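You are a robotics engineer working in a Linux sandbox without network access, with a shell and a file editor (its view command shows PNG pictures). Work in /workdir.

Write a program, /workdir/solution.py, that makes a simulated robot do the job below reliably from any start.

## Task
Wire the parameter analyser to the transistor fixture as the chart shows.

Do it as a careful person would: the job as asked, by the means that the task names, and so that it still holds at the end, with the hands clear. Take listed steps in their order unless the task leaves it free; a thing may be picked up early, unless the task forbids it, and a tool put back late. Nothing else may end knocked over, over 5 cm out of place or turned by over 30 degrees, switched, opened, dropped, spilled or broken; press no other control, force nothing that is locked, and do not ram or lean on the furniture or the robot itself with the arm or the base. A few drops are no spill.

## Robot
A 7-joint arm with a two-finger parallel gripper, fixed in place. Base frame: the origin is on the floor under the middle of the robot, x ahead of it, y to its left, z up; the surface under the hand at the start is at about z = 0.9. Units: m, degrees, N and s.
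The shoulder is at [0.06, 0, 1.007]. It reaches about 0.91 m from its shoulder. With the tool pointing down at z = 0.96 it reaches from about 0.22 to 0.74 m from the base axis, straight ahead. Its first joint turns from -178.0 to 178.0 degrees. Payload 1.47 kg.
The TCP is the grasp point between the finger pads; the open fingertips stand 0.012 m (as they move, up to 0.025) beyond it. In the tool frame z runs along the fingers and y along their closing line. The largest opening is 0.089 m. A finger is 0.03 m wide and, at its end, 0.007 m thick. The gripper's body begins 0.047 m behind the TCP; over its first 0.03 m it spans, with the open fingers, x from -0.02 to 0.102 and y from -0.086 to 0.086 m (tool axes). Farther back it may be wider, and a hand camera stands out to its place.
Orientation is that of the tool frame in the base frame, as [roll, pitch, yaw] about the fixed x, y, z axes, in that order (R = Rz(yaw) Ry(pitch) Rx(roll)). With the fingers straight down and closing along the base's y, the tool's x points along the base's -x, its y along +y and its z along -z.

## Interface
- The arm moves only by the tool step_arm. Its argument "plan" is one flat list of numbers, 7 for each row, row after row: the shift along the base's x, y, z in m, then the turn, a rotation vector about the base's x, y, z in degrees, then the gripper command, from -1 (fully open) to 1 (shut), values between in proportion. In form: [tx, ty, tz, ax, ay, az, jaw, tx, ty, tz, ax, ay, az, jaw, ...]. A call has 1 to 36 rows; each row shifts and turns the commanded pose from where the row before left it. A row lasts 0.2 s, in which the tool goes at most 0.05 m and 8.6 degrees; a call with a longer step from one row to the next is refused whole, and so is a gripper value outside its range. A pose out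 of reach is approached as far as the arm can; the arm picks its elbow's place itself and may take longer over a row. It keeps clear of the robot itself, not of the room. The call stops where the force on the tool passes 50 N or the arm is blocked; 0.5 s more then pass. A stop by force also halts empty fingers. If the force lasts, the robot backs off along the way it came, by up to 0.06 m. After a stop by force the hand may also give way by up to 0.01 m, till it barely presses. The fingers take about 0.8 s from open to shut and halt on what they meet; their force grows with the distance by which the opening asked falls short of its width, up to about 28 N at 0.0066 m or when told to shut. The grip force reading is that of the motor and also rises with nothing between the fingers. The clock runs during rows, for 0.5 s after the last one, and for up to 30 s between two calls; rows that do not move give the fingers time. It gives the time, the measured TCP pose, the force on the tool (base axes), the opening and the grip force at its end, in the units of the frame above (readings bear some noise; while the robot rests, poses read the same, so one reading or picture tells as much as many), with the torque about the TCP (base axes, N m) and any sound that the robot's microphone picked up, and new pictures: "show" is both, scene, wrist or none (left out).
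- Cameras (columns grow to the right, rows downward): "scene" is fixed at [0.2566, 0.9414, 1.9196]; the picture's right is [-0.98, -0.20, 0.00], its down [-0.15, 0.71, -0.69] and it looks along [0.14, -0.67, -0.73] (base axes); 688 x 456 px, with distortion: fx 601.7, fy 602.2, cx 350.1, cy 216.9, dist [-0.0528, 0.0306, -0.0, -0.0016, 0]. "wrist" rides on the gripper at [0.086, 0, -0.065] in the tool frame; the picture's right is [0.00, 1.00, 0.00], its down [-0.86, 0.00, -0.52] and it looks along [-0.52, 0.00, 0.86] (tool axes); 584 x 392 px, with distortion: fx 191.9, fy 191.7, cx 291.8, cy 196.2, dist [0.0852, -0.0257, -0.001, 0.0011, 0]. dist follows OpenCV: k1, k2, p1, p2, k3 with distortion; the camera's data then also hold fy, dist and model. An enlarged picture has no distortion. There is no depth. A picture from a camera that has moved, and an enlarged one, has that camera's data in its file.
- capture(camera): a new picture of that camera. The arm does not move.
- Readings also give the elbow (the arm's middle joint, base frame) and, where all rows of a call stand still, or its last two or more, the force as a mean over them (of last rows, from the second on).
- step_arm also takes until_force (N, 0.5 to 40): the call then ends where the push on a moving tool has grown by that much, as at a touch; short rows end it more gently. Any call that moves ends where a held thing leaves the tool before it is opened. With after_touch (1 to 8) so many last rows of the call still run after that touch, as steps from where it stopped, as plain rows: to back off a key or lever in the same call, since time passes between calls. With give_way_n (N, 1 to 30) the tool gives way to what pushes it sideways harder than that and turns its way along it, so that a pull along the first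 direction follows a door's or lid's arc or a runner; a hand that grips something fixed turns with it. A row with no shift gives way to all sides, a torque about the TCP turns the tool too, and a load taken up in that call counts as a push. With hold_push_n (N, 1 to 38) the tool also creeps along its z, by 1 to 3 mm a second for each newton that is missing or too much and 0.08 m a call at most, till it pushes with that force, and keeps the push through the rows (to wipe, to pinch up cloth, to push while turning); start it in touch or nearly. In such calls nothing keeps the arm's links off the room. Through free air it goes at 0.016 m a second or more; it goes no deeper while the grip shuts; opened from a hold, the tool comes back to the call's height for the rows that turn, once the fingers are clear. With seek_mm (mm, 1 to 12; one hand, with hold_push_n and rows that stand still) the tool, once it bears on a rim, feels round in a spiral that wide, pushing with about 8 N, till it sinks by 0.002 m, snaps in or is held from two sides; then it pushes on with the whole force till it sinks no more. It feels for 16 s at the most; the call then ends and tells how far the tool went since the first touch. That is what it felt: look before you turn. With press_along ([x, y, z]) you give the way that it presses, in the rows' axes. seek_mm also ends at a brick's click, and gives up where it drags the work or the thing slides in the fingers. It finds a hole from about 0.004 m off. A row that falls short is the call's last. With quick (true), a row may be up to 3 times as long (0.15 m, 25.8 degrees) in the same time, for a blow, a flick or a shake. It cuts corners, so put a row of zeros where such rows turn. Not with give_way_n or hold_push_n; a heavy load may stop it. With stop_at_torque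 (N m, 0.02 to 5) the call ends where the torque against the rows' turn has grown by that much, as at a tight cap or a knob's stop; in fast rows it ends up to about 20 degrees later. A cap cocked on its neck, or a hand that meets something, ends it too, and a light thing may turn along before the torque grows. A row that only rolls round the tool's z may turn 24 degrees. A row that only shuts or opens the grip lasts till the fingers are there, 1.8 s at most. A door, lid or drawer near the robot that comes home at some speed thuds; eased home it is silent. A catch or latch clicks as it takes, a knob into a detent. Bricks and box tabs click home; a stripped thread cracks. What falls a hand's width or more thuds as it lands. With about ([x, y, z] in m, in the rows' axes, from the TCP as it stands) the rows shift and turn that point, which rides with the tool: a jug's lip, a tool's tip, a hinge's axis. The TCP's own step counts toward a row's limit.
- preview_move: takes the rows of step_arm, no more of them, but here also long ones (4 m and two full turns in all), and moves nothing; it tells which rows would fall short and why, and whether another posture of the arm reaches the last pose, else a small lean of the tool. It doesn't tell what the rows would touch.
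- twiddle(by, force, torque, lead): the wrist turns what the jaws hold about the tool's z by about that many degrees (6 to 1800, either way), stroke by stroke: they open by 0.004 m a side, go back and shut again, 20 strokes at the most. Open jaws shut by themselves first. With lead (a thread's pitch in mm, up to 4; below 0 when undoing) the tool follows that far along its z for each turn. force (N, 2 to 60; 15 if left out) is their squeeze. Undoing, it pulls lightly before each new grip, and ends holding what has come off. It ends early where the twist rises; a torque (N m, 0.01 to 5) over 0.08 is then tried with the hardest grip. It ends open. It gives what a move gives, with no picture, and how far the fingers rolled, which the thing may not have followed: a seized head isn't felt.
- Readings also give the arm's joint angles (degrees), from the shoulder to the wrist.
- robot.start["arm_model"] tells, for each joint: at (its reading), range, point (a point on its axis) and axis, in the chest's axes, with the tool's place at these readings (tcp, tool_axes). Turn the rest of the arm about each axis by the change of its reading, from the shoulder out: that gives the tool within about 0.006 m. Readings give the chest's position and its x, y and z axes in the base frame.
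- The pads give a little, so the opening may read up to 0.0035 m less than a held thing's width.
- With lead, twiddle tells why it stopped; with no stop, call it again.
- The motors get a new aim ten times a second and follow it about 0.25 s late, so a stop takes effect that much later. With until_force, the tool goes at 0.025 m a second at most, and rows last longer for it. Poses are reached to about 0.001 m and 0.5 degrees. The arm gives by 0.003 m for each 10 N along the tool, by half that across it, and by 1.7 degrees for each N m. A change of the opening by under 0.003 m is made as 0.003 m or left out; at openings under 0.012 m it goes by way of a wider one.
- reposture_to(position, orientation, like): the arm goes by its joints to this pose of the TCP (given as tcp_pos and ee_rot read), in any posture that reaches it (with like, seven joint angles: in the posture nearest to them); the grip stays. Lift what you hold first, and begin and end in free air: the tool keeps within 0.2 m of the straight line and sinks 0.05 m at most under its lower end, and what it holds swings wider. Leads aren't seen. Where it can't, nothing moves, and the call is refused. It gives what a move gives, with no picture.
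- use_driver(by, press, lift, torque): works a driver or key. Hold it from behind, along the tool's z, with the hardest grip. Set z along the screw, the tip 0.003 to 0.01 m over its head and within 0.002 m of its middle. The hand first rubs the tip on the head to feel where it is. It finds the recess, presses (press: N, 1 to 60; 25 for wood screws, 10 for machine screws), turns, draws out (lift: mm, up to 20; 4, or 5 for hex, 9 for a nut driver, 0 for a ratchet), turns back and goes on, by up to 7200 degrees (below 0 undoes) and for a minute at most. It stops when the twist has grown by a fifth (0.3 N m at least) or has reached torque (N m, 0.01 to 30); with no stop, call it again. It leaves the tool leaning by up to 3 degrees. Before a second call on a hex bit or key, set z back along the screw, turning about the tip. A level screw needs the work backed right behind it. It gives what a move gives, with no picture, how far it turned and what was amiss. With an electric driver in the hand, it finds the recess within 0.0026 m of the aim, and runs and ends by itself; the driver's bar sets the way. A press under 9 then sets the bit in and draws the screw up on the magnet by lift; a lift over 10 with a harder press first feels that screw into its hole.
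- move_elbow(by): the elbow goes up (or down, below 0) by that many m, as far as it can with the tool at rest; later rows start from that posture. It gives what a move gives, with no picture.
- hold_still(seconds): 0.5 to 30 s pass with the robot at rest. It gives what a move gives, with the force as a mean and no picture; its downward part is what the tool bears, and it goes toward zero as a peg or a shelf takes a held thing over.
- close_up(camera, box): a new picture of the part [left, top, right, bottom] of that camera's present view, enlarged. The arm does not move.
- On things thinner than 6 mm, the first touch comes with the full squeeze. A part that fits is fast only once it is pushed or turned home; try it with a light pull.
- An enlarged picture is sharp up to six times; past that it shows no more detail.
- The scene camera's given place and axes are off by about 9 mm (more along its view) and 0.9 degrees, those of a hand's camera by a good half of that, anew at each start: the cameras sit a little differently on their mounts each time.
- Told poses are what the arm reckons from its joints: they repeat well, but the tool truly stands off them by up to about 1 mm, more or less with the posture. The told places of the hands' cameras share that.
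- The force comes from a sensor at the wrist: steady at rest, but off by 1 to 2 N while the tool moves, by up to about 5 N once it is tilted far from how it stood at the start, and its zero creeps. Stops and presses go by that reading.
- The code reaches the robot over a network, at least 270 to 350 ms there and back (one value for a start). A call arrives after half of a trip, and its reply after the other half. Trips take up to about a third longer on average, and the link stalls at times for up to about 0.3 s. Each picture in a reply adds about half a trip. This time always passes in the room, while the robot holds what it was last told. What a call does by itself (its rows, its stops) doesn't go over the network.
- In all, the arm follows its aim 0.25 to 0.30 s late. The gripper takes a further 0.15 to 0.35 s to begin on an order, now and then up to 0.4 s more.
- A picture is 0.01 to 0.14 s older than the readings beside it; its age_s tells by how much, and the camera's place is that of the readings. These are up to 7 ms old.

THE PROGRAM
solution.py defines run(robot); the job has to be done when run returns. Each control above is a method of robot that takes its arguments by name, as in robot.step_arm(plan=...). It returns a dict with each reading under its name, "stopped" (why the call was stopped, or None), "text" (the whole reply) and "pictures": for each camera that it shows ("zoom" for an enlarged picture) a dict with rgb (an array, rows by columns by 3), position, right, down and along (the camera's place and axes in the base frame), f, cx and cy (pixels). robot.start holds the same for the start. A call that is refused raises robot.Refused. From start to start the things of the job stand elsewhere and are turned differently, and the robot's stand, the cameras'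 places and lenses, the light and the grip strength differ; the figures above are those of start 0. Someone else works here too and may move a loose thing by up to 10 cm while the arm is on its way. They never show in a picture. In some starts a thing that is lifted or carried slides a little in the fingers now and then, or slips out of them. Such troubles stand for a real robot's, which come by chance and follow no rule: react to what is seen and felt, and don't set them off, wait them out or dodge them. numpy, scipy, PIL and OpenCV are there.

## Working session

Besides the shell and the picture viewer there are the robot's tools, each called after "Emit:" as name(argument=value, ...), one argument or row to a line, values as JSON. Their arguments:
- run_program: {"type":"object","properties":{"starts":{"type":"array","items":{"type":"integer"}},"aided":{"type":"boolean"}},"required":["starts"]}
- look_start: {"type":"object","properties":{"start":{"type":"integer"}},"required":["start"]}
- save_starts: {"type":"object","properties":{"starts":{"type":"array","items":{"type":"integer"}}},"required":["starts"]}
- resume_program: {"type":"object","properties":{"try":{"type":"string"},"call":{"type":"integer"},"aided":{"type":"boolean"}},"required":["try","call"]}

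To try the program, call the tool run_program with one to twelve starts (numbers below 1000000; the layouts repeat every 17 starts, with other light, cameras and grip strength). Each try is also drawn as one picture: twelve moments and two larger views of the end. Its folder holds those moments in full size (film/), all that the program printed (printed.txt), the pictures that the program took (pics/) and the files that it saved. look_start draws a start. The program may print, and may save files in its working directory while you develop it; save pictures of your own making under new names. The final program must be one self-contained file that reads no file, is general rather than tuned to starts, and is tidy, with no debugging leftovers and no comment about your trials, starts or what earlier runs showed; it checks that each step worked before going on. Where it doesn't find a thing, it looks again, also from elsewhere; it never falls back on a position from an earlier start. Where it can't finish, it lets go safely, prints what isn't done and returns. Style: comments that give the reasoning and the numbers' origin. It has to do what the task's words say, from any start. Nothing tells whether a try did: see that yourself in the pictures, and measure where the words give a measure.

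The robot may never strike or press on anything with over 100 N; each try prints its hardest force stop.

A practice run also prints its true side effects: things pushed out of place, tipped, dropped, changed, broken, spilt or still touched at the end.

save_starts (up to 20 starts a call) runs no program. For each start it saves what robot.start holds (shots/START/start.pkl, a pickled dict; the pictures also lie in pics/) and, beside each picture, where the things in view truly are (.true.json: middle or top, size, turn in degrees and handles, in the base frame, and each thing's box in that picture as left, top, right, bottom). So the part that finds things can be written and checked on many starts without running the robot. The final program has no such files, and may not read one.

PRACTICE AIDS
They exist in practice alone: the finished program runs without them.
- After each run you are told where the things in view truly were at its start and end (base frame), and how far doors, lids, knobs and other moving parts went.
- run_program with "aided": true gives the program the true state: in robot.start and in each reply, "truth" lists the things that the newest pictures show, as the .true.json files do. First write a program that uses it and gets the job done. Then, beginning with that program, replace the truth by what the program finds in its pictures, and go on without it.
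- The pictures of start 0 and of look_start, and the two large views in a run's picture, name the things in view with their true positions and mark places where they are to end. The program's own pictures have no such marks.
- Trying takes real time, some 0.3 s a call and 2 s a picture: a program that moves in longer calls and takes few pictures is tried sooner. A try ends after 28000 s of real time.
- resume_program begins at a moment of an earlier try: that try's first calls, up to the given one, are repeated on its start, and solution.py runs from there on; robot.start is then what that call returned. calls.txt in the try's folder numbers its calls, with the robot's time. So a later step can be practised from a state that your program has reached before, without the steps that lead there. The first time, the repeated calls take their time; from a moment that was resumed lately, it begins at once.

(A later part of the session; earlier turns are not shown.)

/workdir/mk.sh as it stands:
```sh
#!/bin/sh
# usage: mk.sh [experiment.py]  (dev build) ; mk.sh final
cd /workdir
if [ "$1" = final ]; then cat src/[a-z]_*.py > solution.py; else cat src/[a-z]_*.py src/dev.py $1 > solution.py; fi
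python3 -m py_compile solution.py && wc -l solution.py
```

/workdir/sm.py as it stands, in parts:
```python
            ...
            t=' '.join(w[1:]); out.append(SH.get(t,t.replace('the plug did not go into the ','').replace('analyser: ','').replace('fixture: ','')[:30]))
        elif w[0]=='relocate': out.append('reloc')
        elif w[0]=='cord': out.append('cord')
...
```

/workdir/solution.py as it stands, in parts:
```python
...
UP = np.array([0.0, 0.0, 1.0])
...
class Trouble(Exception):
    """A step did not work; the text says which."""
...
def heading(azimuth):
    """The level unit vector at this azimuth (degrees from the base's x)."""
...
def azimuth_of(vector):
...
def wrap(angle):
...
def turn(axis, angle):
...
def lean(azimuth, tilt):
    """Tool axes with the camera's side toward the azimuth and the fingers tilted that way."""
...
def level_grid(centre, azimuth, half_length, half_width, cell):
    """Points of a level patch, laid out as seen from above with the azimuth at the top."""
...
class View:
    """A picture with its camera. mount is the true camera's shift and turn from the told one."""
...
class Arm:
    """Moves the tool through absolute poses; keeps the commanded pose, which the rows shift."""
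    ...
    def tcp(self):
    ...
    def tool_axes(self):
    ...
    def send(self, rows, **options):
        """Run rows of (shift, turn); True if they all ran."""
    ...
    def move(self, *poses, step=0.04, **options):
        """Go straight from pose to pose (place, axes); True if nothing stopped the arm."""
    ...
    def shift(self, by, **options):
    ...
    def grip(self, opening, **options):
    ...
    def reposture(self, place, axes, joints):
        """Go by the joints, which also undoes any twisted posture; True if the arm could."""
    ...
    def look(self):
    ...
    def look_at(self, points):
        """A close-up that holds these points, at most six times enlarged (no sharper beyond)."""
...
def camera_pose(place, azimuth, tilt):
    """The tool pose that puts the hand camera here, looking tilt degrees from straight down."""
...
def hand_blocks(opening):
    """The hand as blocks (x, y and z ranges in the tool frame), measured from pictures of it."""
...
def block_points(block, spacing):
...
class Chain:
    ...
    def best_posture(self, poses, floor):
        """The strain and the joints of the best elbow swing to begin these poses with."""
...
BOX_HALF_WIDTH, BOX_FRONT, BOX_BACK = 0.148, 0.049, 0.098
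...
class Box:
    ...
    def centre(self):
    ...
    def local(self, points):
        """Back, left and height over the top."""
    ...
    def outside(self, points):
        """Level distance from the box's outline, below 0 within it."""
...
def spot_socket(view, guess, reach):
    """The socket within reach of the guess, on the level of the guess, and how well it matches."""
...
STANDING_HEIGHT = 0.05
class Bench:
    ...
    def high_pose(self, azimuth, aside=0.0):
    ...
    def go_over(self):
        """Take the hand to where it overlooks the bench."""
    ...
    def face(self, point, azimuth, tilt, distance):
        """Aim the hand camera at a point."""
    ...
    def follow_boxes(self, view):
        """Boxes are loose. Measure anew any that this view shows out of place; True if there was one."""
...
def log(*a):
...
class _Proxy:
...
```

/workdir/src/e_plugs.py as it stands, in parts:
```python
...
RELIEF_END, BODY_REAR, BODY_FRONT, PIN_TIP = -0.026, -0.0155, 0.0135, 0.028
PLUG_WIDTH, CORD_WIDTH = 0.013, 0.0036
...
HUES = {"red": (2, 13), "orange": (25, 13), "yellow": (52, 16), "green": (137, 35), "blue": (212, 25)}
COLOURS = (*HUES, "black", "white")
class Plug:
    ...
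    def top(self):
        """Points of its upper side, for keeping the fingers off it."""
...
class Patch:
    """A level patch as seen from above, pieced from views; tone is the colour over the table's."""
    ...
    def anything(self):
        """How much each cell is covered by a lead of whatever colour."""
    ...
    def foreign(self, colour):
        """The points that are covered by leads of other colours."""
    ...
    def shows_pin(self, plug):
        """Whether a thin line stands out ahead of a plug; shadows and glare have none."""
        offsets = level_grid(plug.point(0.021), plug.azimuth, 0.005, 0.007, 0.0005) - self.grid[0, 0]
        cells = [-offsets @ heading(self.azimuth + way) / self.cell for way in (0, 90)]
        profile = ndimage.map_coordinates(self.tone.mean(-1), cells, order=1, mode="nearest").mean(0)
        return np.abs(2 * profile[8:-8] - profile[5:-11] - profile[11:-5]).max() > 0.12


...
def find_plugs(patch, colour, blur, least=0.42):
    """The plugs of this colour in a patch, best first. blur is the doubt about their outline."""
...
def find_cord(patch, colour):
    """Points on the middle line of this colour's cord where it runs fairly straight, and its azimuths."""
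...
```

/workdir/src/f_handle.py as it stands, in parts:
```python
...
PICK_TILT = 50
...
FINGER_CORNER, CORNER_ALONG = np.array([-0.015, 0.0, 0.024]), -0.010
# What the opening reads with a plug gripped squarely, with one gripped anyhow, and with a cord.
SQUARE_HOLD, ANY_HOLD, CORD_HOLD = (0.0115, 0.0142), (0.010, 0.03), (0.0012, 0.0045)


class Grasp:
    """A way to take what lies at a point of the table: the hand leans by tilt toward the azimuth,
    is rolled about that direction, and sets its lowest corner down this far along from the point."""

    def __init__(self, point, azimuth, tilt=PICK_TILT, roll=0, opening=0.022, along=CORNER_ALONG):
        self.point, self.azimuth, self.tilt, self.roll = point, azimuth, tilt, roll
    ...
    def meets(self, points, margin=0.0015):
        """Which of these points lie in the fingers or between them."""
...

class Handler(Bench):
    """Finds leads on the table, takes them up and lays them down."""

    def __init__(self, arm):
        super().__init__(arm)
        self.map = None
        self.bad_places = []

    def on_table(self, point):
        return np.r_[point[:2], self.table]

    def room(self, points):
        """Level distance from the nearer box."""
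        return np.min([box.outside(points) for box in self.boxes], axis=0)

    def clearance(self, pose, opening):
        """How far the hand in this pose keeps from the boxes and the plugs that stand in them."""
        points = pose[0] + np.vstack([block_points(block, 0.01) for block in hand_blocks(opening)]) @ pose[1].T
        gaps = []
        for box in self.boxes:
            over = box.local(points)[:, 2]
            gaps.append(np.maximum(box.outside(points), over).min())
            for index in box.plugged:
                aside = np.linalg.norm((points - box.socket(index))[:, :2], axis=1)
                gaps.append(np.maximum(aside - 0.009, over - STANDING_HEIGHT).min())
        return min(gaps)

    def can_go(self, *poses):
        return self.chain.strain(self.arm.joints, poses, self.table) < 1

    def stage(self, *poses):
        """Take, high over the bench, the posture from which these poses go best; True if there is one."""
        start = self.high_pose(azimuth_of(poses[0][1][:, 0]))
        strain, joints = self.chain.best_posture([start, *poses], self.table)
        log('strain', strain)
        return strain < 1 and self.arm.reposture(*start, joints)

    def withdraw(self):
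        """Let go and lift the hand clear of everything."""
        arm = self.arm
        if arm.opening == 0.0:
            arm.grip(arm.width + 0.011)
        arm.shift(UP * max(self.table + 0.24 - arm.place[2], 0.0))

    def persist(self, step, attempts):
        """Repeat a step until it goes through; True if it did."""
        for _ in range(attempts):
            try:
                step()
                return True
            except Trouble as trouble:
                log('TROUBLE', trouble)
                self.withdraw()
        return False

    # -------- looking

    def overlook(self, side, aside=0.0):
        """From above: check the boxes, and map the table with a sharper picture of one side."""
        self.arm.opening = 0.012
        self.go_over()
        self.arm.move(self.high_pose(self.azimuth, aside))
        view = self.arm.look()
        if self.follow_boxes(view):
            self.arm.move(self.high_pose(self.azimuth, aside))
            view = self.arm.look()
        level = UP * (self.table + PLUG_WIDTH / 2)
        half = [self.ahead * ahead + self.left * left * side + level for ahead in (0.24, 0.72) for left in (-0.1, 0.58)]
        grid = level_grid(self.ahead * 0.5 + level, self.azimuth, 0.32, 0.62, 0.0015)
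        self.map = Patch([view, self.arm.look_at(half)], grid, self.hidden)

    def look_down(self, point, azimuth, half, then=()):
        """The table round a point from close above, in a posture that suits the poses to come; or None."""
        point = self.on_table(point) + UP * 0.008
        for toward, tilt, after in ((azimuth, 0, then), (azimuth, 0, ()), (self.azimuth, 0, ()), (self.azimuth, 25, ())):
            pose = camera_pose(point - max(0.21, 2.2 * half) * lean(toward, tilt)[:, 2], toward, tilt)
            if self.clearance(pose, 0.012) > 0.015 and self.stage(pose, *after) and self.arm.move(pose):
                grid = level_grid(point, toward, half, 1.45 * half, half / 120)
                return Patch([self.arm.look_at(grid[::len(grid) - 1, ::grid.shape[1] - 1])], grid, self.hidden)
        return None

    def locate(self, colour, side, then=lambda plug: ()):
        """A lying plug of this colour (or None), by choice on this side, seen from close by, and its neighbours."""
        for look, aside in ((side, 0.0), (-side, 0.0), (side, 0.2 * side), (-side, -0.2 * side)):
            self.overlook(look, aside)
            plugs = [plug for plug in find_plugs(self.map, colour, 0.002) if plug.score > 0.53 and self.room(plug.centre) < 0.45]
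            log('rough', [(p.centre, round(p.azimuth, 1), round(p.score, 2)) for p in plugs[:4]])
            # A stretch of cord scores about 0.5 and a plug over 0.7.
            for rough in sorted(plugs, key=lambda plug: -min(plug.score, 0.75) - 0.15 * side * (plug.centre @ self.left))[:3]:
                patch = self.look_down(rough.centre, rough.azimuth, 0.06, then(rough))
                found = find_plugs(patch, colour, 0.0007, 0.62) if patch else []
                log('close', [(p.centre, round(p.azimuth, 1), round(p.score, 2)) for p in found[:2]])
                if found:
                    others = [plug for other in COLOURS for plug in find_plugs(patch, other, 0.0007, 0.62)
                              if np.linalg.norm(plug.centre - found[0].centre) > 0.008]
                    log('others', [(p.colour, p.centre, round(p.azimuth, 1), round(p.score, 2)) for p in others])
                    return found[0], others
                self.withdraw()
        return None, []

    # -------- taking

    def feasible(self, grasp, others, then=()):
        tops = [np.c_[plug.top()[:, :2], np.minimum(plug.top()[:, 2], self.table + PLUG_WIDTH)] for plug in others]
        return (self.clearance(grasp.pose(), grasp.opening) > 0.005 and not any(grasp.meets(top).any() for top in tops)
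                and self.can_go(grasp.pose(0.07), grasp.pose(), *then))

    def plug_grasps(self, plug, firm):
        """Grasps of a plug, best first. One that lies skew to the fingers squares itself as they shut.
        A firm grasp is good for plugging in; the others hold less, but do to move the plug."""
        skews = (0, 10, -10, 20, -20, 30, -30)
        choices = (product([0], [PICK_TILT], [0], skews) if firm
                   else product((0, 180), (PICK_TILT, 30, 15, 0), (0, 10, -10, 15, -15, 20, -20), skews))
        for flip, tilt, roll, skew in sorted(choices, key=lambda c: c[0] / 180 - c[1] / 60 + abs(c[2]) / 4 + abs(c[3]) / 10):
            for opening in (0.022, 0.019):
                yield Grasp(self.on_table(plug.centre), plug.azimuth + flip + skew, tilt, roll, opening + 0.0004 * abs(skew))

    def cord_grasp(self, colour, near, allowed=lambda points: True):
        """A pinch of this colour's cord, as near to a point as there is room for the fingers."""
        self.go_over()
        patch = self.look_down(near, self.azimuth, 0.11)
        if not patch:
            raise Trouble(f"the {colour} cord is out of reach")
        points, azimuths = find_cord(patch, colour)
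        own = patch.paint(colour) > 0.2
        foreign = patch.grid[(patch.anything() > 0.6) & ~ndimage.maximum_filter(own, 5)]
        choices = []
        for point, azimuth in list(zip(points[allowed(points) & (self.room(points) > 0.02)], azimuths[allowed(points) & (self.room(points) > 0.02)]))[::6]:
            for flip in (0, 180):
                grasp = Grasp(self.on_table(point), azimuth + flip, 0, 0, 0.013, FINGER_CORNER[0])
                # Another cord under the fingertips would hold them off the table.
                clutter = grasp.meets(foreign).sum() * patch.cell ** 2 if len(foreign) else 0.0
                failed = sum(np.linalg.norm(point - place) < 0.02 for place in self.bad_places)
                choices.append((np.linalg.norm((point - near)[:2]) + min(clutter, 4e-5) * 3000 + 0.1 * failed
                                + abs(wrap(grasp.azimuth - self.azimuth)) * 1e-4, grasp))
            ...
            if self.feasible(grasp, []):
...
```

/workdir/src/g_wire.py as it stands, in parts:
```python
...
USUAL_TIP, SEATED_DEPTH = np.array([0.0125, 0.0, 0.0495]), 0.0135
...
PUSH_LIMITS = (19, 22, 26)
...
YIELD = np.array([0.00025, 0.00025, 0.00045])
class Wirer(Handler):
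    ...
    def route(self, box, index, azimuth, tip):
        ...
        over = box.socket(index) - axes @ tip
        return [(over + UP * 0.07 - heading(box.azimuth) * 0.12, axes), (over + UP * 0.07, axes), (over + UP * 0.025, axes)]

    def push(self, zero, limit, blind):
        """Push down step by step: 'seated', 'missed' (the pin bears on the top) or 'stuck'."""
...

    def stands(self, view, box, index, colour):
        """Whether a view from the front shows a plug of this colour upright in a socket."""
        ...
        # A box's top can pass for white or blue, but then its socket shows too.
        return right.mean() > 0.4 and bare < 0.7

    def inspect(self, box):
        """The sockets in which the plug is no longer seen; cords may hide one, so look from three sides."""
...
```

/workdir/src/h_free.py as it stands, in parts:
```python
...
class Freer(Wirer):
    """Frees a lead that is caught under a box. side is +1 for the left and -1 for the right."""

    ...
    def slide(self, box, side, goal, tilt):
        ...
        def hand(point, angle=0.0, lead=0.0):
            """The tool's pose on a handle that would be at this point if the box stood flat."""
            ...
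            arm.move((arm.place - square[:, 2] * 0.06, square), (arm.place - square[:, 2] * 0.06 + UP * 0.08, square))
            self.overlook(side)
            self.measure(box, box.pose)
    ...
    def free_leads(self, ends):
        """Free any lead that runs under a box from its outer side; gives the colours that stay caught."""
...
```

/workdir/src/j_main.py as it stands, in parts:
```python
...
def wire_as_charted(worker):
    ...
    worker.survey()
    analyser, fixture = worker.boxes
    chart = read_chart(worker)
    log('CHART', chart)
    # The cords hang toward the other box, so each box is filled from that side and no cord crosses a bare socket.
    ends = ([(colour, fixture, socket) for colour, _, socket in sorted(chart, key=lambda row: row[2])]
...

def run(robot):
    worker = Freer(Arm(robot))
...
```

View /workdir/v/a.png

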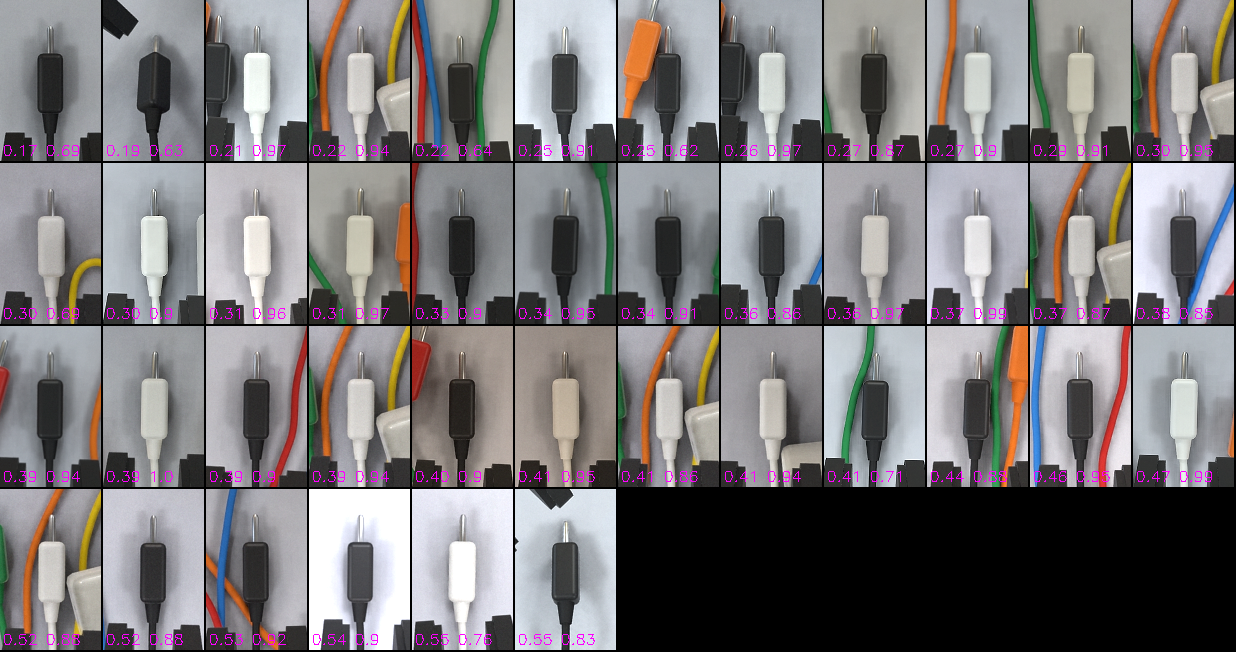

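```bash
cd /workdir; sed -i 's/profile\[11:-5\]).max() > 0.12/profile[11:-5]).max() > 0.1/' src/e_plugs.py
python3 - <<'E'
t=open('src/f_handle.py').read()
head=t[:t.index('class Handler(Bench):')]
head=head.replace('''SQUARE_HOLD, ANY_HOLD, CORD_HOLD = (0.0115, 0.0142), (0.010, 0.03), (0.0012, 0.0045)
''','''SQUARE_HOLD, ANY_HOLD, CORD_HOLD = (0.0115, 0.0142), (0.010, 0.03), (0.0012, 0.0045)
# A free lead drags with under 1 N and the reading strays by 2 N; a box turns from 6 N on.
MOST_PULL = 4.5
# A plug nearer than this to the line of the boxes' faces may have its cord under their edge.
TUCKED = 0.04
# How far a plug can lie from the socket of its other end with some slack left in the 0.6 m cord.
TETHER = 0.48
''')
body='''class Handler(Bench):
    """Finds leads on the table, takes them up and lays them down. side is +1 for left, -1 for right."""

    def __init__(self, arm):
        super().__init__(arm)
        self.map = None
        # What the last close look showed of the other leads: their plugs, and points of their cords.
        self.plugs_near, self.cords_near = [], np.zeros((0, 3))
        self.bad_places = []

    def on_table(self, point):
        return np.r_[point[:2], self.table]

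    def room(self, points):
        """Level distance from the nearer box."""
        return np.min([box.outside(points) for box in self.boxes], axis=0)

    def in_front(self, points):
        """Distance in front of the line of the nearer box's face."""
        analyser, fixture = self.boxes
        return -BOX_FRONT - np.where(analyser.outside(points) < fixture.outside(points),
                                     analyser.local(points)[..., 0], fixture.local(points)[..., 0])

    def beyond(self, points):
        """Distance outward from the boxes' outer sides, below 0 within their span."""
        analyser, fixture = self.boxes
        return np.maximum(analyser.local(points)[..., 1], -fixture.local(points)[..., 1]) - BOX_HALF_WIDTH

    def seated_ends(self, colour):
        return [(box, index) for box in self.boxes for index, plugged in box.plugged.items() if plugged == colour]

    def failures(self, point):
        """How often taking a lead at this point has come to nothing."""
        return sum(np.linalg.norm((point - place)[:2]) < 0.015 for place in self.bad_places)

    def clearance(self, pose, opening):
        """How far the hand in this pose keeps from the boxes and the plugs that stand in them."""
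        points = pose[0] + np.vstack([block_points(block, 0.01) for block in hand_blocks(opening)]) @ pose[1].T
        gaps = []
        for box in self.boxes:
            over = box.local(points)[:, 2]
            gaps.append(np.maximum(box.outside(points), over).min())
            for index in box.plugged:
                aside = np.linalg.norm((points - box.socket(index))[:, :2], axis=1)
                gaps.append(np.maximum(aside - 0.009, over - STANDING_HEIGHT).min())
        return min(gaps)

    def can_go(self, *poses):
        return self.chain.strain(self.arm.joints, poses, self.table) < 1

    def stage(self, *poses):
        """Take, high over the bench, the posture from which these poses go best; True if there is one."""
        start = self.high_pose(azimuth_of(poses[0][1][:, 0]))
        strain, joints = self.chain.best_posture([start, *poses], self.table)
        log('strain', strain)
        return strain < 1 and self.arm.reposture(*start, joints)

    def withdraw(self):
        """Let go and lift the hand clear of everything."""
        arm = self.arm
        if arm.opening == 0.0:
            arm.grip(arm.width + 0.011)
        arm.shift(UP * max(self.table + 0.24 - arm.place[2], 0.0))

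    def persist(self, step, attempts):
        """Repeat a step until it goes through; True if it did."""
        for _ in range(attempts):
            try:
                step()
                return True
            except Trouble as trouble:
                log('TROUBLE', trouble)
                self.withdraw()
        return False

    # -------- looking

    def overlook(self, aside=0.0):
        """From above: check the boxes, and map the table with a sharper picture of each half."""
        self.arm.opening = 0.012
        self.go_over()
        self.arm.move(self.high_pose(self.azimuth, aside))
        view = self.arm.look()
        if self.follow_boxes(view):
            self.arm.move(self.high_pose(self.azimuth, aside))
            view = self.arm.look()
        level = UP * (self.table + PLUG_WIDTH / 2)
        halves = [self.arm.look_at([self.ahead * ahead + self.left * left * side + level
                                    for ahead in (0.26, 0.68) for left in (-0.03, 0.57)]) for side in (1, -1)]
        self.map = Patch([view, *halves], level_grid(self.ahead * 0.5 + level, self.azimuth, 0.32, 0.62, 0.0015), self.hidden)

    def mapped_plugs(self, colour):
        """What the map shows of this colour's plugs in front of the boxes or beside them, best first."""
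        # A stretch of cord scores about 0.5 and a plug over 0.7.
        return [plug for plug in find_plugs(self.map, colour, 0.002, 0.5) if self.room(plug.centre) < 0.45
                and self.in_front(plug.centre) > -(BOX_FRONT + BOX_BACK) * (self.beyond(plug.centre) > 0)]

    def look_down(self, point, azimuth, half, then=()):
        """The table round a point from close above, in a posture that suits the poses to come; or None."""
        point = self.on_table(point) + UP * 0.008
        for toward, tilt, after in ((azimuth, 0, then), (azimuth, 0, ()), (self.azimuth, 0, ()), (self.azimuth, 25, ())):
            # The fingertips show just below the picture's middle, so the aim is a little short.
            aim = point - 0.012 * heading(toward)
            pose = camera_pose(aim - max(0.21, 2.2 * half) * lean(toward, tilt)[:, 2], toward, tilt)
            if self.clearance(pose, 0.012) > 0.015 and self.stage(pose, *after) and self.arm.move(pose):
                grid = level_grid(point, toward, half, 1.45 * half, half / 120)
                return Patch([self.arm.look_at(grid[::len(grid) - 1, ::grid.shape[1] - 1])], grid, self.hidden)
        return None

    def plugs_in(self, patch, colour):
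        """The plugs of this colour in a close look; black and white ones must show their pin."""
        return [plug for plug in find_plugs(patch, colour, 0.0007, 0.6 if colour in HUES else 0.5)
                if colour in HUES or patch.shows_pin(plug)]

    def is_tucked(self, plug):
        return self.in_front(plug.centre) < TUCKED and self.failures(plug.centre) < 3

    def locate(self, colour, side, then):
        """A lying plug of this colour, seen from close by, or None. A tucked one comes first, since
        pulling at its other end would jam it against a box; then the one on this side."""
        def merit(plug):
            return min(plug.score, 0.75) + 0.15 * side * (plug.centre @ self.left) + 0.2 * self.is_tucked(plug) * (plug.score > 0.6)

        for aside in (0.0, 0.2 * side, -0.2 * side):
            self.overlook(aside)
            plugs = self.mapped_plugs(colour)
            log('rough', [(p.centre, round(p.azimuth, 1), round(p.score, 2)) for p in plugs[:4]])
            for rough in sorted(plugs, key=merit, reverse=True)[:3]:
                patch = self.look_down(rough.centre, rough.azimuth, 0.06, then(rough))
                found = [plug for plug in (self.plugs_in(patch, colour) if patch else [])
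                         if np.linalg.norm(plug.centre - rough.centre) < 0.035]
                log('close', [(p.centre, round(p.azimuth, 1), round(p.score, 2)) for p in found[:2]])
                if found:
                    self.plugs_near = [plug for other in COLOURS for plug in self.plugs_in(patch, other)
                                       if np.linalg.norm(plug.centre - found[0].centre) > 0.008]
                    self.cords_near = patch.foreign(colour)
                    log('others', [(p.colour, p.centre, round(p.azimuth, 1), round(p.score, 2)) for p in self.plugs_near])
                    return found[0]
                self.withdraw()
        return None

    # -------- taking

    def feasible(self, grasp, then=()):
        tops = [np.c_[plug.top()[:, :2], np.minimum(plug.top()[:, 2], self.table + PLUG_WIDTH)] for plug in self.plugs_near]
        return (self.clearance(grasp.pose(), grasp.opening) > 0.005 and not any(grasp.meets(top).any() for top in tops)
                and self.can_go(grasp.pose(0.07), grasp.pose(), *then))

    def crowding(self, grasp):
        """About how many millimetres of other leads' cords lie under the fingertips or between them."""
        points = self.cords_near * [1, 1, 0] + UP * (self.table + CORD_WIDTH)
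        return len(np.unique(np.rint(points[grasp.meets(points)] * 1000), axis=0)) / (CORD_WIDTH * 1000)

    def plug_grasps(self, plug, firm):
        """Grasps of a plug, best first. One that lies skew to the fingers squares itself as they shut.
        A firm grasp is good for plugging in; the others hold less, but do to move the plug."""
        skews = (0, 10, -10, 20, -20, 30, -30)
        choices = (product([0], [PICK_TILT], [0], skews) if firm
                   else product((0, 180), (PICK_TILT, 30, 15, 0), (0, 10, -10, 15, -15, 20, -20), skews))
        for flip, tilt, roll, skew in sorted(choices, key=lambda c: c[0] / 180 - c[1] / 60 + abs(c[2]) / 4 + abs(c[3]) / 10):
            for opening in (0.022, 0.019):
                yield Grasp(self.on_table(plug.centre), plug.azimuth + flip + skew, tilt, roll, opening + 0.0004 * abs(skew))

    def cord_grasp(self, colour, near, apart=0.0):
        """A pinch of this colour's cord as near to a point as there is room, but this far from it."""
        self.go_over()
        patch = self.look_down(near, self.azimuth, 0.11)
        if not patch:
            raise Trouble(f"the {colour} cord is out of reach")
        self.plugs_near, self.cords_near = [], patch.foreign(colour)
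        choices = []
        for point, azimuth in list(zip(*find_cord(patch, colour)))[::6]:
            distance = np.linalg.norm((point - near)[:2])
            for flip in (0, 180) if distance > apart and self.room(point) > 0.02 else ():
                grasp = Grasp(self.on_table(point), azimuth + flip, 0, 0, 0.013, FINGER_CORNER[0])
                # Another cord under the fingertips would hold them off the table.
                choices.append((distance + 0.01 * min(self.crowding(grasp), 12) + 0.1 * self.failures(point)
                                + abs(wrap(grasp.azimuth - self.azimuth)) * 1e-4, grasp))
        for cost, grasp in sorted(choices, key=lambda choice: choice[0]):
            if self.feasible(grasp):
                log('cord grasp', grasp.point, grasp.azimuth, 'cost', cost, len(choices))
                return grasp
        raise Trouble(f"there is no room to pinch the {colour} cord")

    def take(self, grasp, hold):
        """Feel for the table, shut the fingers and check the opening; gives the view at that moment."""
        arm = self.arm
        log('take', grasp.point, 'az', round(grasp.azimuth), 'tilt', grasp.tilt, 'roll', grasp.roll, 'open', grasp.opening, 'crowding', round(self.crowding(grasp), 1))
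        arm.opening = grasp.opening
        if arm.move(grasp.pose(0.07), grasp.pose(0.022)):
            arm.move(grasp.pose(-0.005), step=0.003, until_force=3)
        landed = (arm.tcp - grasp.pose()[0])[2]
        log('landed', round(landed * 1000, 1))
        # On a neighbouring cord the fingers still reach the plug; on a plug they don't.
        if landed < 0.007:
            # A cord that lies close beside the plug would come along, so the fingers shut above it.
            low = landed < 0.003 and hold is not CORD_HOLD
            over_cord = low and self.crowding(grasp) > 3
            arm.shift(UP * (0.0007 + CORD_WIDTH * over_cord))
            arm.grip(0.0, show="wrist")
            if arm.width > hold[1] and low and not over_cord:
                arm.grip(grasp.opening)
                arm.shift(UP * CORD_WIDTH)
                arm.grip(0.0, show="wrist")
            log('width', arm.width)
            if hold[0] < arm.width < hold[1]:
                return View(arm.reply["pictures"]["wrist"], arm.mount)
        self.bad_places.append(grasp.point)
        raise Trouble("the fingers did not get hold of the lead")

    def carry(self, *poses, step=0.025, **options):
        """Move with a lead in the fingers; True if nothing stopped the arm."""
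        arrived = self.arm.move(*poses, step=step, **options)
        if self.arm.width < CORD_HOLD[0]:
            raise Trouble("the lead slipped out")
        return arrived

    def draw(self, *poses):
        """Carry a lead that may catch on something; False if it did, and then the pull is eased."""
        start = self.arm.place
        if self.carry(*poses, step=0.01, until_force=MOST_PULL):
            return True
        log('caught', self.arm.force, self.arm.tcp)
        back = (start - self.arm.place) * [1, 1, 0]
        self.arm.shift(back * 0.01 / max(np.linalg.norm(back), 0.01))
        return False

    def lay_down(self, grasp, point, swing=0.0):
        """Set the held lead down at a point, or short of it where its cord comes taut."""
        self.draw(grasp.pose(0.03, point, swing))
        self.arm.shift(UP * (grasp.pose(-0.003)[0] - self.arm.place)[2], step=0.004, until_force=2.5)
        self.withdraw()

    # -------- making room

    def free_place(self, plug, azimuth):
        """The least cluttered place nearby for a plug that is to lie at this azimuth."""
        grid, cell = self.map.grid, self.map.cell
        down, right = cell * np.mgrid[-30:31, -30:31]
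        c, s = np.cos(np.radians(azimuth - self.map.azimuth)), np.sin(np.radians(azimuth - self.map.azimuth))
        window = np.float32((np.abs(down * c + right * s) < 0.035) & (np.abs(down * s - right * c) < 0.02))
        cover = np.maximum(self.map.anything(), 0.3 * ~self.map.seen)
        clutter = cv2.filter2D(np.float32(cover), -1, window / window.sum())
        way = (grid - plug.centre) * [1, 1, 0]
        distance = np.linalg.norm(way, axis=-1)
        # The table is known to lie in front of the boxes and under the plug; the hand needs 9 cm.
        allowed = ((self.beyond(grid) < max(self.beyond(plug.centre), 0.04)) & (distance > 0.04)
                   & (self.in_front(grid) > 0.09) & (self.in_front(grid) < 0.24))
        for box, index in self.seated_ends(plug.colour):
            allowed &= np.linalg.norm((grid - box.socket(index))[..., :2], axis=-1) < TETHER
        # Pushed backward, the cord would buckle and tip the plug.
        cost = 3 * clutter + distance + 1.5 * np.maximum(-way @ heading(azimuth), 0) + 10 * ~allowed
        return self.on_table(grid[np.unravel_index(np.argmin(cost), cost.shape)])

    def relocate(self, plug):
        """Move a plug to where the hand can take it firmly: by its body, or else by its cord."""
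        # It lies best along the bench, pointing away from where the rest of its lead is.
        seated = [box for box, _ in self.seated_ends(plug.colour)]
        side = (1 if seated[0] is self.boxes[1] else -1) if seated else np.sign(wrap(plug.azimuth - self.azimuth))
        error = wrap(self.azimuth + 90 * side - plug.azimuth)
        swing = np.clip(error - np.clip(error, -15, 15), -75, 75)
        place = self.free_place(plug, plug.azimuth + swing)
        log('relocate to', place, 'swing', swing, 'failures', self.failures(plug.centre))
        for grasp in self.plug_grasps(plug, False) if self.failures(plug.centre) % 3 < 2 else ():
            if self.feasible(grasp, [grasp.pose(0.03, place, swing)]):
                self.take(grasp, ANY_HOLD)
                # Straight out from the boxes first, so as not to cut a corner.
                out = grasp.point - self.ahead * max(0.06 - self.in_front(grasp.point), 0.0)
                if not self.draw(grasp.pose(0.006), grasp.pose(0.02, out)):
                    self.bad_places.append(grasp.point)
                return self.lay_down(grasp, place, swing)
        self.withdraw()
        self.bad_places.append(plug.centre)
        grasp = self.cord_grasp(plug.colour, plug.point(-0.02), 0.035)
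        self.take(grasp, CORD_HOLD)
        self.draw(grasp.pose(0.03))
        # The plug trails behind the pinch, so go on past the place by that much.
        way = (place - grasp.point) / np.linalg.norm(place - grasp.point)
        end = place + way * min(np.linalg.norm(grasp.point - plug.centre), 0.06)
        self.lay_down(grasp, end if 0.07 < self.in_front(end) < 0.27 else place)

    def haul(self, colour):
        """Draw a lead into the open by its cord, when its plug lies on a box or hangs off the table."""
        points = find_cord(self.map, colour)[0]
        middle = self.on_table(sum(box.point(-BOX_FRONT - 0.16, 0.0) for box in self.boxes) / 2)
        points = points[(self.room(points) > 0.03) & (np.linalg.norm(points - middle, axis=1) < 0.4)]
        if not len(points):
            raise Trouble(f"the {colour} lead was not found")
        grasp = self.cord_grasp(colour, points[np.argmin(np.linalg.norm(points - middle, axis=1))])
        self.take(grasp, CORD_HOLD)
        # Lifting the bight takes up the cord from both sides; it stops where a seated end holds.
        self.draw(grasp.pose(0.3, middle))
        self.lay_down(grasp, middle)


'''
open('src/f_handle.py','w').write(head+body)

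t=open('src/g_wire.py').read()
a=t.index('    def push(self'); b=t.index('    def stands(self')
new='''    def push(self, zero, limit, top=None):
        """Push down step by step: 'seated', 'stuck', or 'missed' if the pin stays at the top's height."""
        arm = self.arm
        square = arm.axes
        arm.shift(-UP * 0.022, step=0.003, until_force=2.5)
        touch, record, result, rocked = arm.tcp[2], [], "stuck", False
        for _ in range(18):
            # The arm bends under the push. Following the side force and undoing the turn keep the pin square.
            bent = Rotation.from_matrix(square @ arm.tool_axes.T).as_rotvec(degrees=True)
            if not rocked and (arm.force - zero)[2] > 13:
                # A pin that is a little askew binds; rocking it round lets it find its line.
                rocked, pivot = True, arm.place + arm.axes @ USUAL_TIP + UP * 0.006
                tilts = [turn(heading(way), 2.0) for way in range(0, 361, 45)] + [np.eye(3)]
                arm.move(*[(pivot + tilt @ (arm.place - pivot), tilt @ arm.axes) for tilt in tilts], step=0.001)
                record.append('R')
            else:
                arm.send([np.r_[(arm.force - zero) * YIELD * [1, 1, 0] - UP * 0.0025, 0.8 * bent]])
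            force, sunk = (arm.force - zero)[2], touch - arm.tcp[2]
            record.append(f"{((top or touch) - arm.tcp[2]) * 1000:.1f}:{force:.0f}({np.hypot(*(arm.force - zero)[:2]):.0f})")
            # In its socket the pin is 7 mm deep by the time that the force reaches 10 N.
            if "snap" in arm.heard or (top and force > 10 and top - arm.tcp[2] < 0.005):
                result = "missed"
                break
            if force > limit or sunk > SEATED_DEPTH + 0.006 or arm.width < SQUARE_HOLD[0]:
                break
        # Take the strain out of the arm, short of pulling at the plug.
        for _ in range(1 if result == "missed" and "snap" not in arm.heard else 2):
            arm.move((arm.place + (arm.force - zero - UP * 2) * YIELD, square), step=0.01)
        result = "seated" if "snap" in arm.heard else result
        log('push', result, *record)
        return result

    def bare_socket(self, box, index):
        """From the hand over a socket: where that is, and whether it shows with no cord across it."""
        socket = box.socket(index)
        view = self.arm.look_at([socket + step * heading(box.azimuth + way) + UP * height
                                 for step, height in ((0.032, 0), (0, 0.045)) for way in range(0, 360, 90)])
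        seen, score = spot_socket(view, socket, 0.004)
        # This slanting view is exact across the hand only.
        across = view.tool_axes[:, 1]
        log('hover score', round(score, 2), 'off', round((seen - socket) @ across * 1000, 1))
        return socket + across * ((seen - socket) @ across) * (score > 0.7), score > 0.85

    def seat(self, tip, box, index):
        """Get the plug that is held over a socket into it: 'seated', or what went wrong."""
        arm, axes, back = self.arm, self.arm.axes, heading(box.azimuth)
        # Between the pads the plug can be out of place only along the hand.
        along = np.cross(axes[:, 1], UP)
        along *= np.sign(along @ back)
        socket, bare = self.bare_socket(box, index)
        zero, arm.heard = arm.force, ""

        def pin_at(offset, height):
            return socket + offset + UP * height - axes @ tip, axes

        # A touch on the top tells how far the pin reaches; a plug that has slid far is taken anew.
        self.carry(pin_at(back * 0.018, 0.009))
        arm.move(pin_at(back * 0.018, -0.008), step=0.002, until_force=3)
        longer = (arm.tcp - pin_at(back * 0.018, 0.0)[0])[2]
        log('touch', round(longer * 1000, 1))
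        if not -0.005 < longer < 0.007:
            return "it sits badly in the fingers"
        tip = tip - UP @ axes * longer
        result = None
        for sweep in (-0.04, 0.022, -0.04):
            # A cord over the socket keeps the plug from seating; the pin brushes it aside.
            if result or not bare:
                self.carry(pin_at(-back * np.sign(sweep) * 0.018, 0.006), pin_at(-back * np.sign(sweep) * 0.018, 0.0015), step=0.005)
                self.carry(pin_at(back * sweep, 0.0015), step=0.005, until_force=4)
                self.carry((arm.place + UP * 0.005, axes), pin_at(0.0, 0.014), step=0.01)
                log('swept', sweep)
                bare = self.bare_socket(box, index)[1]
                if not (bare or result or sweep > 0):
                    continue
            for offset in (0, 0.003, -0.003, 0.006, -0.006, 0.009, -0.009):
                self.carry((arm.place * [1, 1, 0] + pin_at(0.0, 0.006)[0] * UP, axes), pin_at(along * offset, 0.006), step=0.01)
                result = self.push(zero, PUSH_LIMITS[0], pin_at(0.0, 0.0)[0][2])
                if result != "missed":
                    break
            for limit in PUSH_LIMITS[1:]:
                if result == "stuck" and arm.width > SQUARE_HOLD[0]:
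                    # Let go, the plug stands up straight in its socket.
                    arm.look_at(socket + UP * np.array([[-0.008], [0.05]]))
                    arm.grip(0.021)
                    tip = USUAL_TIP
                    arm.move(pin_at(0.0, 0.004 - SEATED_DEPTH), step=0.005)
                    arm.grip(0.0)
                    result = self.push(zero, limit)
            if result != "stuck":
                break
            self.carry((arm.place + UP * 0.02, axes), step=0.004)
        return result

    def insert(self, grasp, tip, box, index):
        """Seat the held plug in its socket and leave it there; if it won't go, lay it back."""
        arm = self.arm
        route = self.route(box, index, grasp.azimuth, tip)
        axes, result = route[0][1], "the lead is caught"
        if self.draw(grasp.pose(0.04), *route) and arm.width < SQUARE_HOLD[1]:
            result = self.seat(tip, box, index)
        if result == "seated":
            arm.grip(0.024)
            arm.move((arm.place - axes[:, 2] * 0.05, axes), (arm.place - axes[:, 2] * 0.11 + UP * 0.09, axes))
            return
        arm.look_at(arm.tcp + arm.tool_axes @ tip + UP * np.array([[-0.02], [0.04]]))
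        if self.in_front(arm.place) < 0.07 and arm.place[2] > box.centre[2]:
            self.carry((arm.place * [1, 1, 0] + route[1][0] * UP, arm.axes), route[0], step=0.01)
        self.bad_places.append(grasp.point)
        self.lay_down(grasp, grasp.point)
        raise Trouble(f"the plug did not go into the {box.name}: {result}")

    def connect(self, colour, box, index):
        """One attempt to get one of this lead's plugs into a socket, or at least nearer to that."""
        def onward(grasp):
            return [grasp.pose(0.04), *self.route(box, index, grasp.azimuth, USUAL_TIP)]

        def foreseen(plug):
            grasp = next(self.plug_grasps(plug, True))
            return [grasp.pose(), *onward(grasp)]

        plug = self.locate(colour, 1 if box is self.boxes[0] else -1, foreseen)
        if not plug:
            return self.haul(colour)
        ready = not (self.is_tucked(plug) or self.failures(plug.centre) % 4)
        grasp = next((grasp for grasp in self.plug_grasps(plug, True) if ready and self.feasible(grasp, onward(grasp))), None)
        if not grasp:
            return self.relocate(plug)
        view = self.take(grasp, SQUARE_HOLD)
        tip = grasp.point + PIN_TIP * heading(grasp.azimuth) + UP * PLUG_WIDTH / 2
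        tip = (tip - view.tcp) @ view.tool_axes * [1, 0, 1]
        log('tip', tip * 1000)
        self.insert(grasp, tip, box, index)
        box.plugged[index] = colour

    def wire(self, ends):
        """Make these connections (colour, box, socket) in turn; one that keeps resisting is left open."""
        for colour, box, index in ends:
            for _ in range(8):
                if index not in box.plugged:
                    log('=====', colour, box.name, index)
                    self.persist(lambda: self.connect(colour, box, index), 1)

    def in_order(self, ends):
        """The connections lead by lead, from the boxes outward, so that no loose lead gets buried."""
        self.overlook()
        plugs = {colour: self.mapped_plugs(colour)[:2] for colour in COLOURS}

        def rank(end):
            colour, box, index = end
            places = np.array([plug.centre for plug in plugs[colour]] or [np.zeros(3)])
            # The end goes first that drags the other plug the least.
            return (not self.seated_ends(colour), self.in_front(places).mean(), colour,
                    np.linalg.norm(places - box.socket(index), axis=1).max())

        return sorted(ends, key=rank)

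'''
t=t[:a]+new+t[b:]
t=t.replace('(over + UP * 0.025, axes)]','(over + UP * 0.014, axes)]').replace('bare < 0.7','bare < 0.85')
open('src/g_wire.py','w').write(t)

t=open('src/h_free.py').read()
t=t.replace('self.overlook(side)','self.overlook()').replace('''caught under a box. side is +1 for the left and -1 for the right."""''','''caught under a box."""''')
open('src/h_free.py','w').write(t)

t=open('src/j_main.py').read()
a=t.index('    # The cords hang toward'); b=t.index('def run(robot)')
t=t[:a]+'''    ends = [(colour, box, index) for colour, *sockets in chart for box, index in zip(worker.boxes, sockets)]
    caught = worker.free_leads(ends)
    for _ in range(3):
        worker.wire(worker.in_order([end for end in ends if end[0] not in caught]))
        worker.overlook()
        for box in worker.boxes:
            for index in worker.inspect(box):
                del box.plugged[index]
        still_open = [(colour, box, index) for colour, box, index in ends if index not in box.plugged]
        if all(colour in caught for colour, _, _ in still_open):
            break
    return still_open


'''+t[b:]
t=t.replace('    analyser, fixture = worker.boxes\n','')
open('src/j_main.py','w').write(t)
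E
cat > e_main.py <<'E'
import traceback
_run=run
_CAP=1750
class _Stop(BaseException): pass
_send=Arm.send
def _capped(self,rows,**o):
    if self.reply['t']>_CAP: raise _Stop()
    return _send(self,rows,**o)
Arm.send=_capped
def run(robot):
    try: _run(_Proxy(robot))
    except _Stop: print('CAP')
    except Exception: log(traceback.format_exc()); print('EXC')
E
./mk.sh e_main.py; python3 -m pyflakes solution.py 2>/dev/null | head
```

```text
1719 solution.py
```

```bash
cd /workdir; python3 - <<'E'
def sub(f,a,b,n=1):
    t=open(f).read(); assert t.count(a)>=1,(f,a); open(f,'w').write(t.replace(a,b) if n==0 else t.replace(a,b,n))
f='src/f_handle.py'
sub(f,'''        self.bad_places.append(grasp.point)
        raise Trouble("the fingers did not''','''        raise Trouble("the fingers did not''')
sub(f,'''        arm.opening = grasp.opening
        if arm.move(grasp.pose(0.07)''','''        self.tried_places.append(grasp.point)
        arm.opening = grasp.opening
        if arm.move(grasp.pose(0.07)''')
sub(f,'''                if not self.draw(grasp.pose(0.006), grasp.pose(0.02, out)):
                    self.bad_places.append(grasp.point)
''','''                self.draw(grasp.pose(0.006), grasp.pose(0.02, out))
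''')
sub(f,'bad_places','tried_places',0); sub(f,'self.failures(','self.tries(',0)
sub(f,'''    def failures(self, point):
        """How often taking a lead at this point has come to nothing."""''','''    def tries(self, point):
        """How often a lead has been taken at this point; if it lies there still, another way is due."""''')
sub(f,'self.carry(*poses, step=0.01, until_force=MOST_PULL)','self.carry(*poses, step=0.02, until_force=MOST_PULL)')
sub(f,'find_plugs(self.map, colour, 0.002, 0.5) if self.room','find_plugs(self.map, colour, 0.002, 0.5) if plug.score > 0.5 and self.room')
f='src/g_wire.py'
sub(f,'        self.bad_places.append(grasp.point)\n',''); sub(f,'self.failures(','self.tries(',0)
E
grep -n "bad_places\|failures\|overlook(" src/*.py; ./mk.sh e_main.py; sed -i "s/elif w\[0\]=='relocate': out.append('reloc')/elif w[0]=='relocate': out.append('reloc')\n        elif w[0]=='swept': out.append('W')\n        elif w[0]=='caught': out.append('CAUGHT')/" sm.py
```

```text
src/f_handle.py:119:    def overlook(self, aside=0.0):
src/f_handle.py:166:            self.overlook(aside)
src/f_handle.py:304:        log('relocate to', place, 'swing', swing, 'failures', self.tries(plug.centre))
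src/g_wire.py:165:        self.overlook()
src/h_free.py:127:            self.overlook()
src/j_main.py:12:        worker.overlook()
1717 solution.py
```

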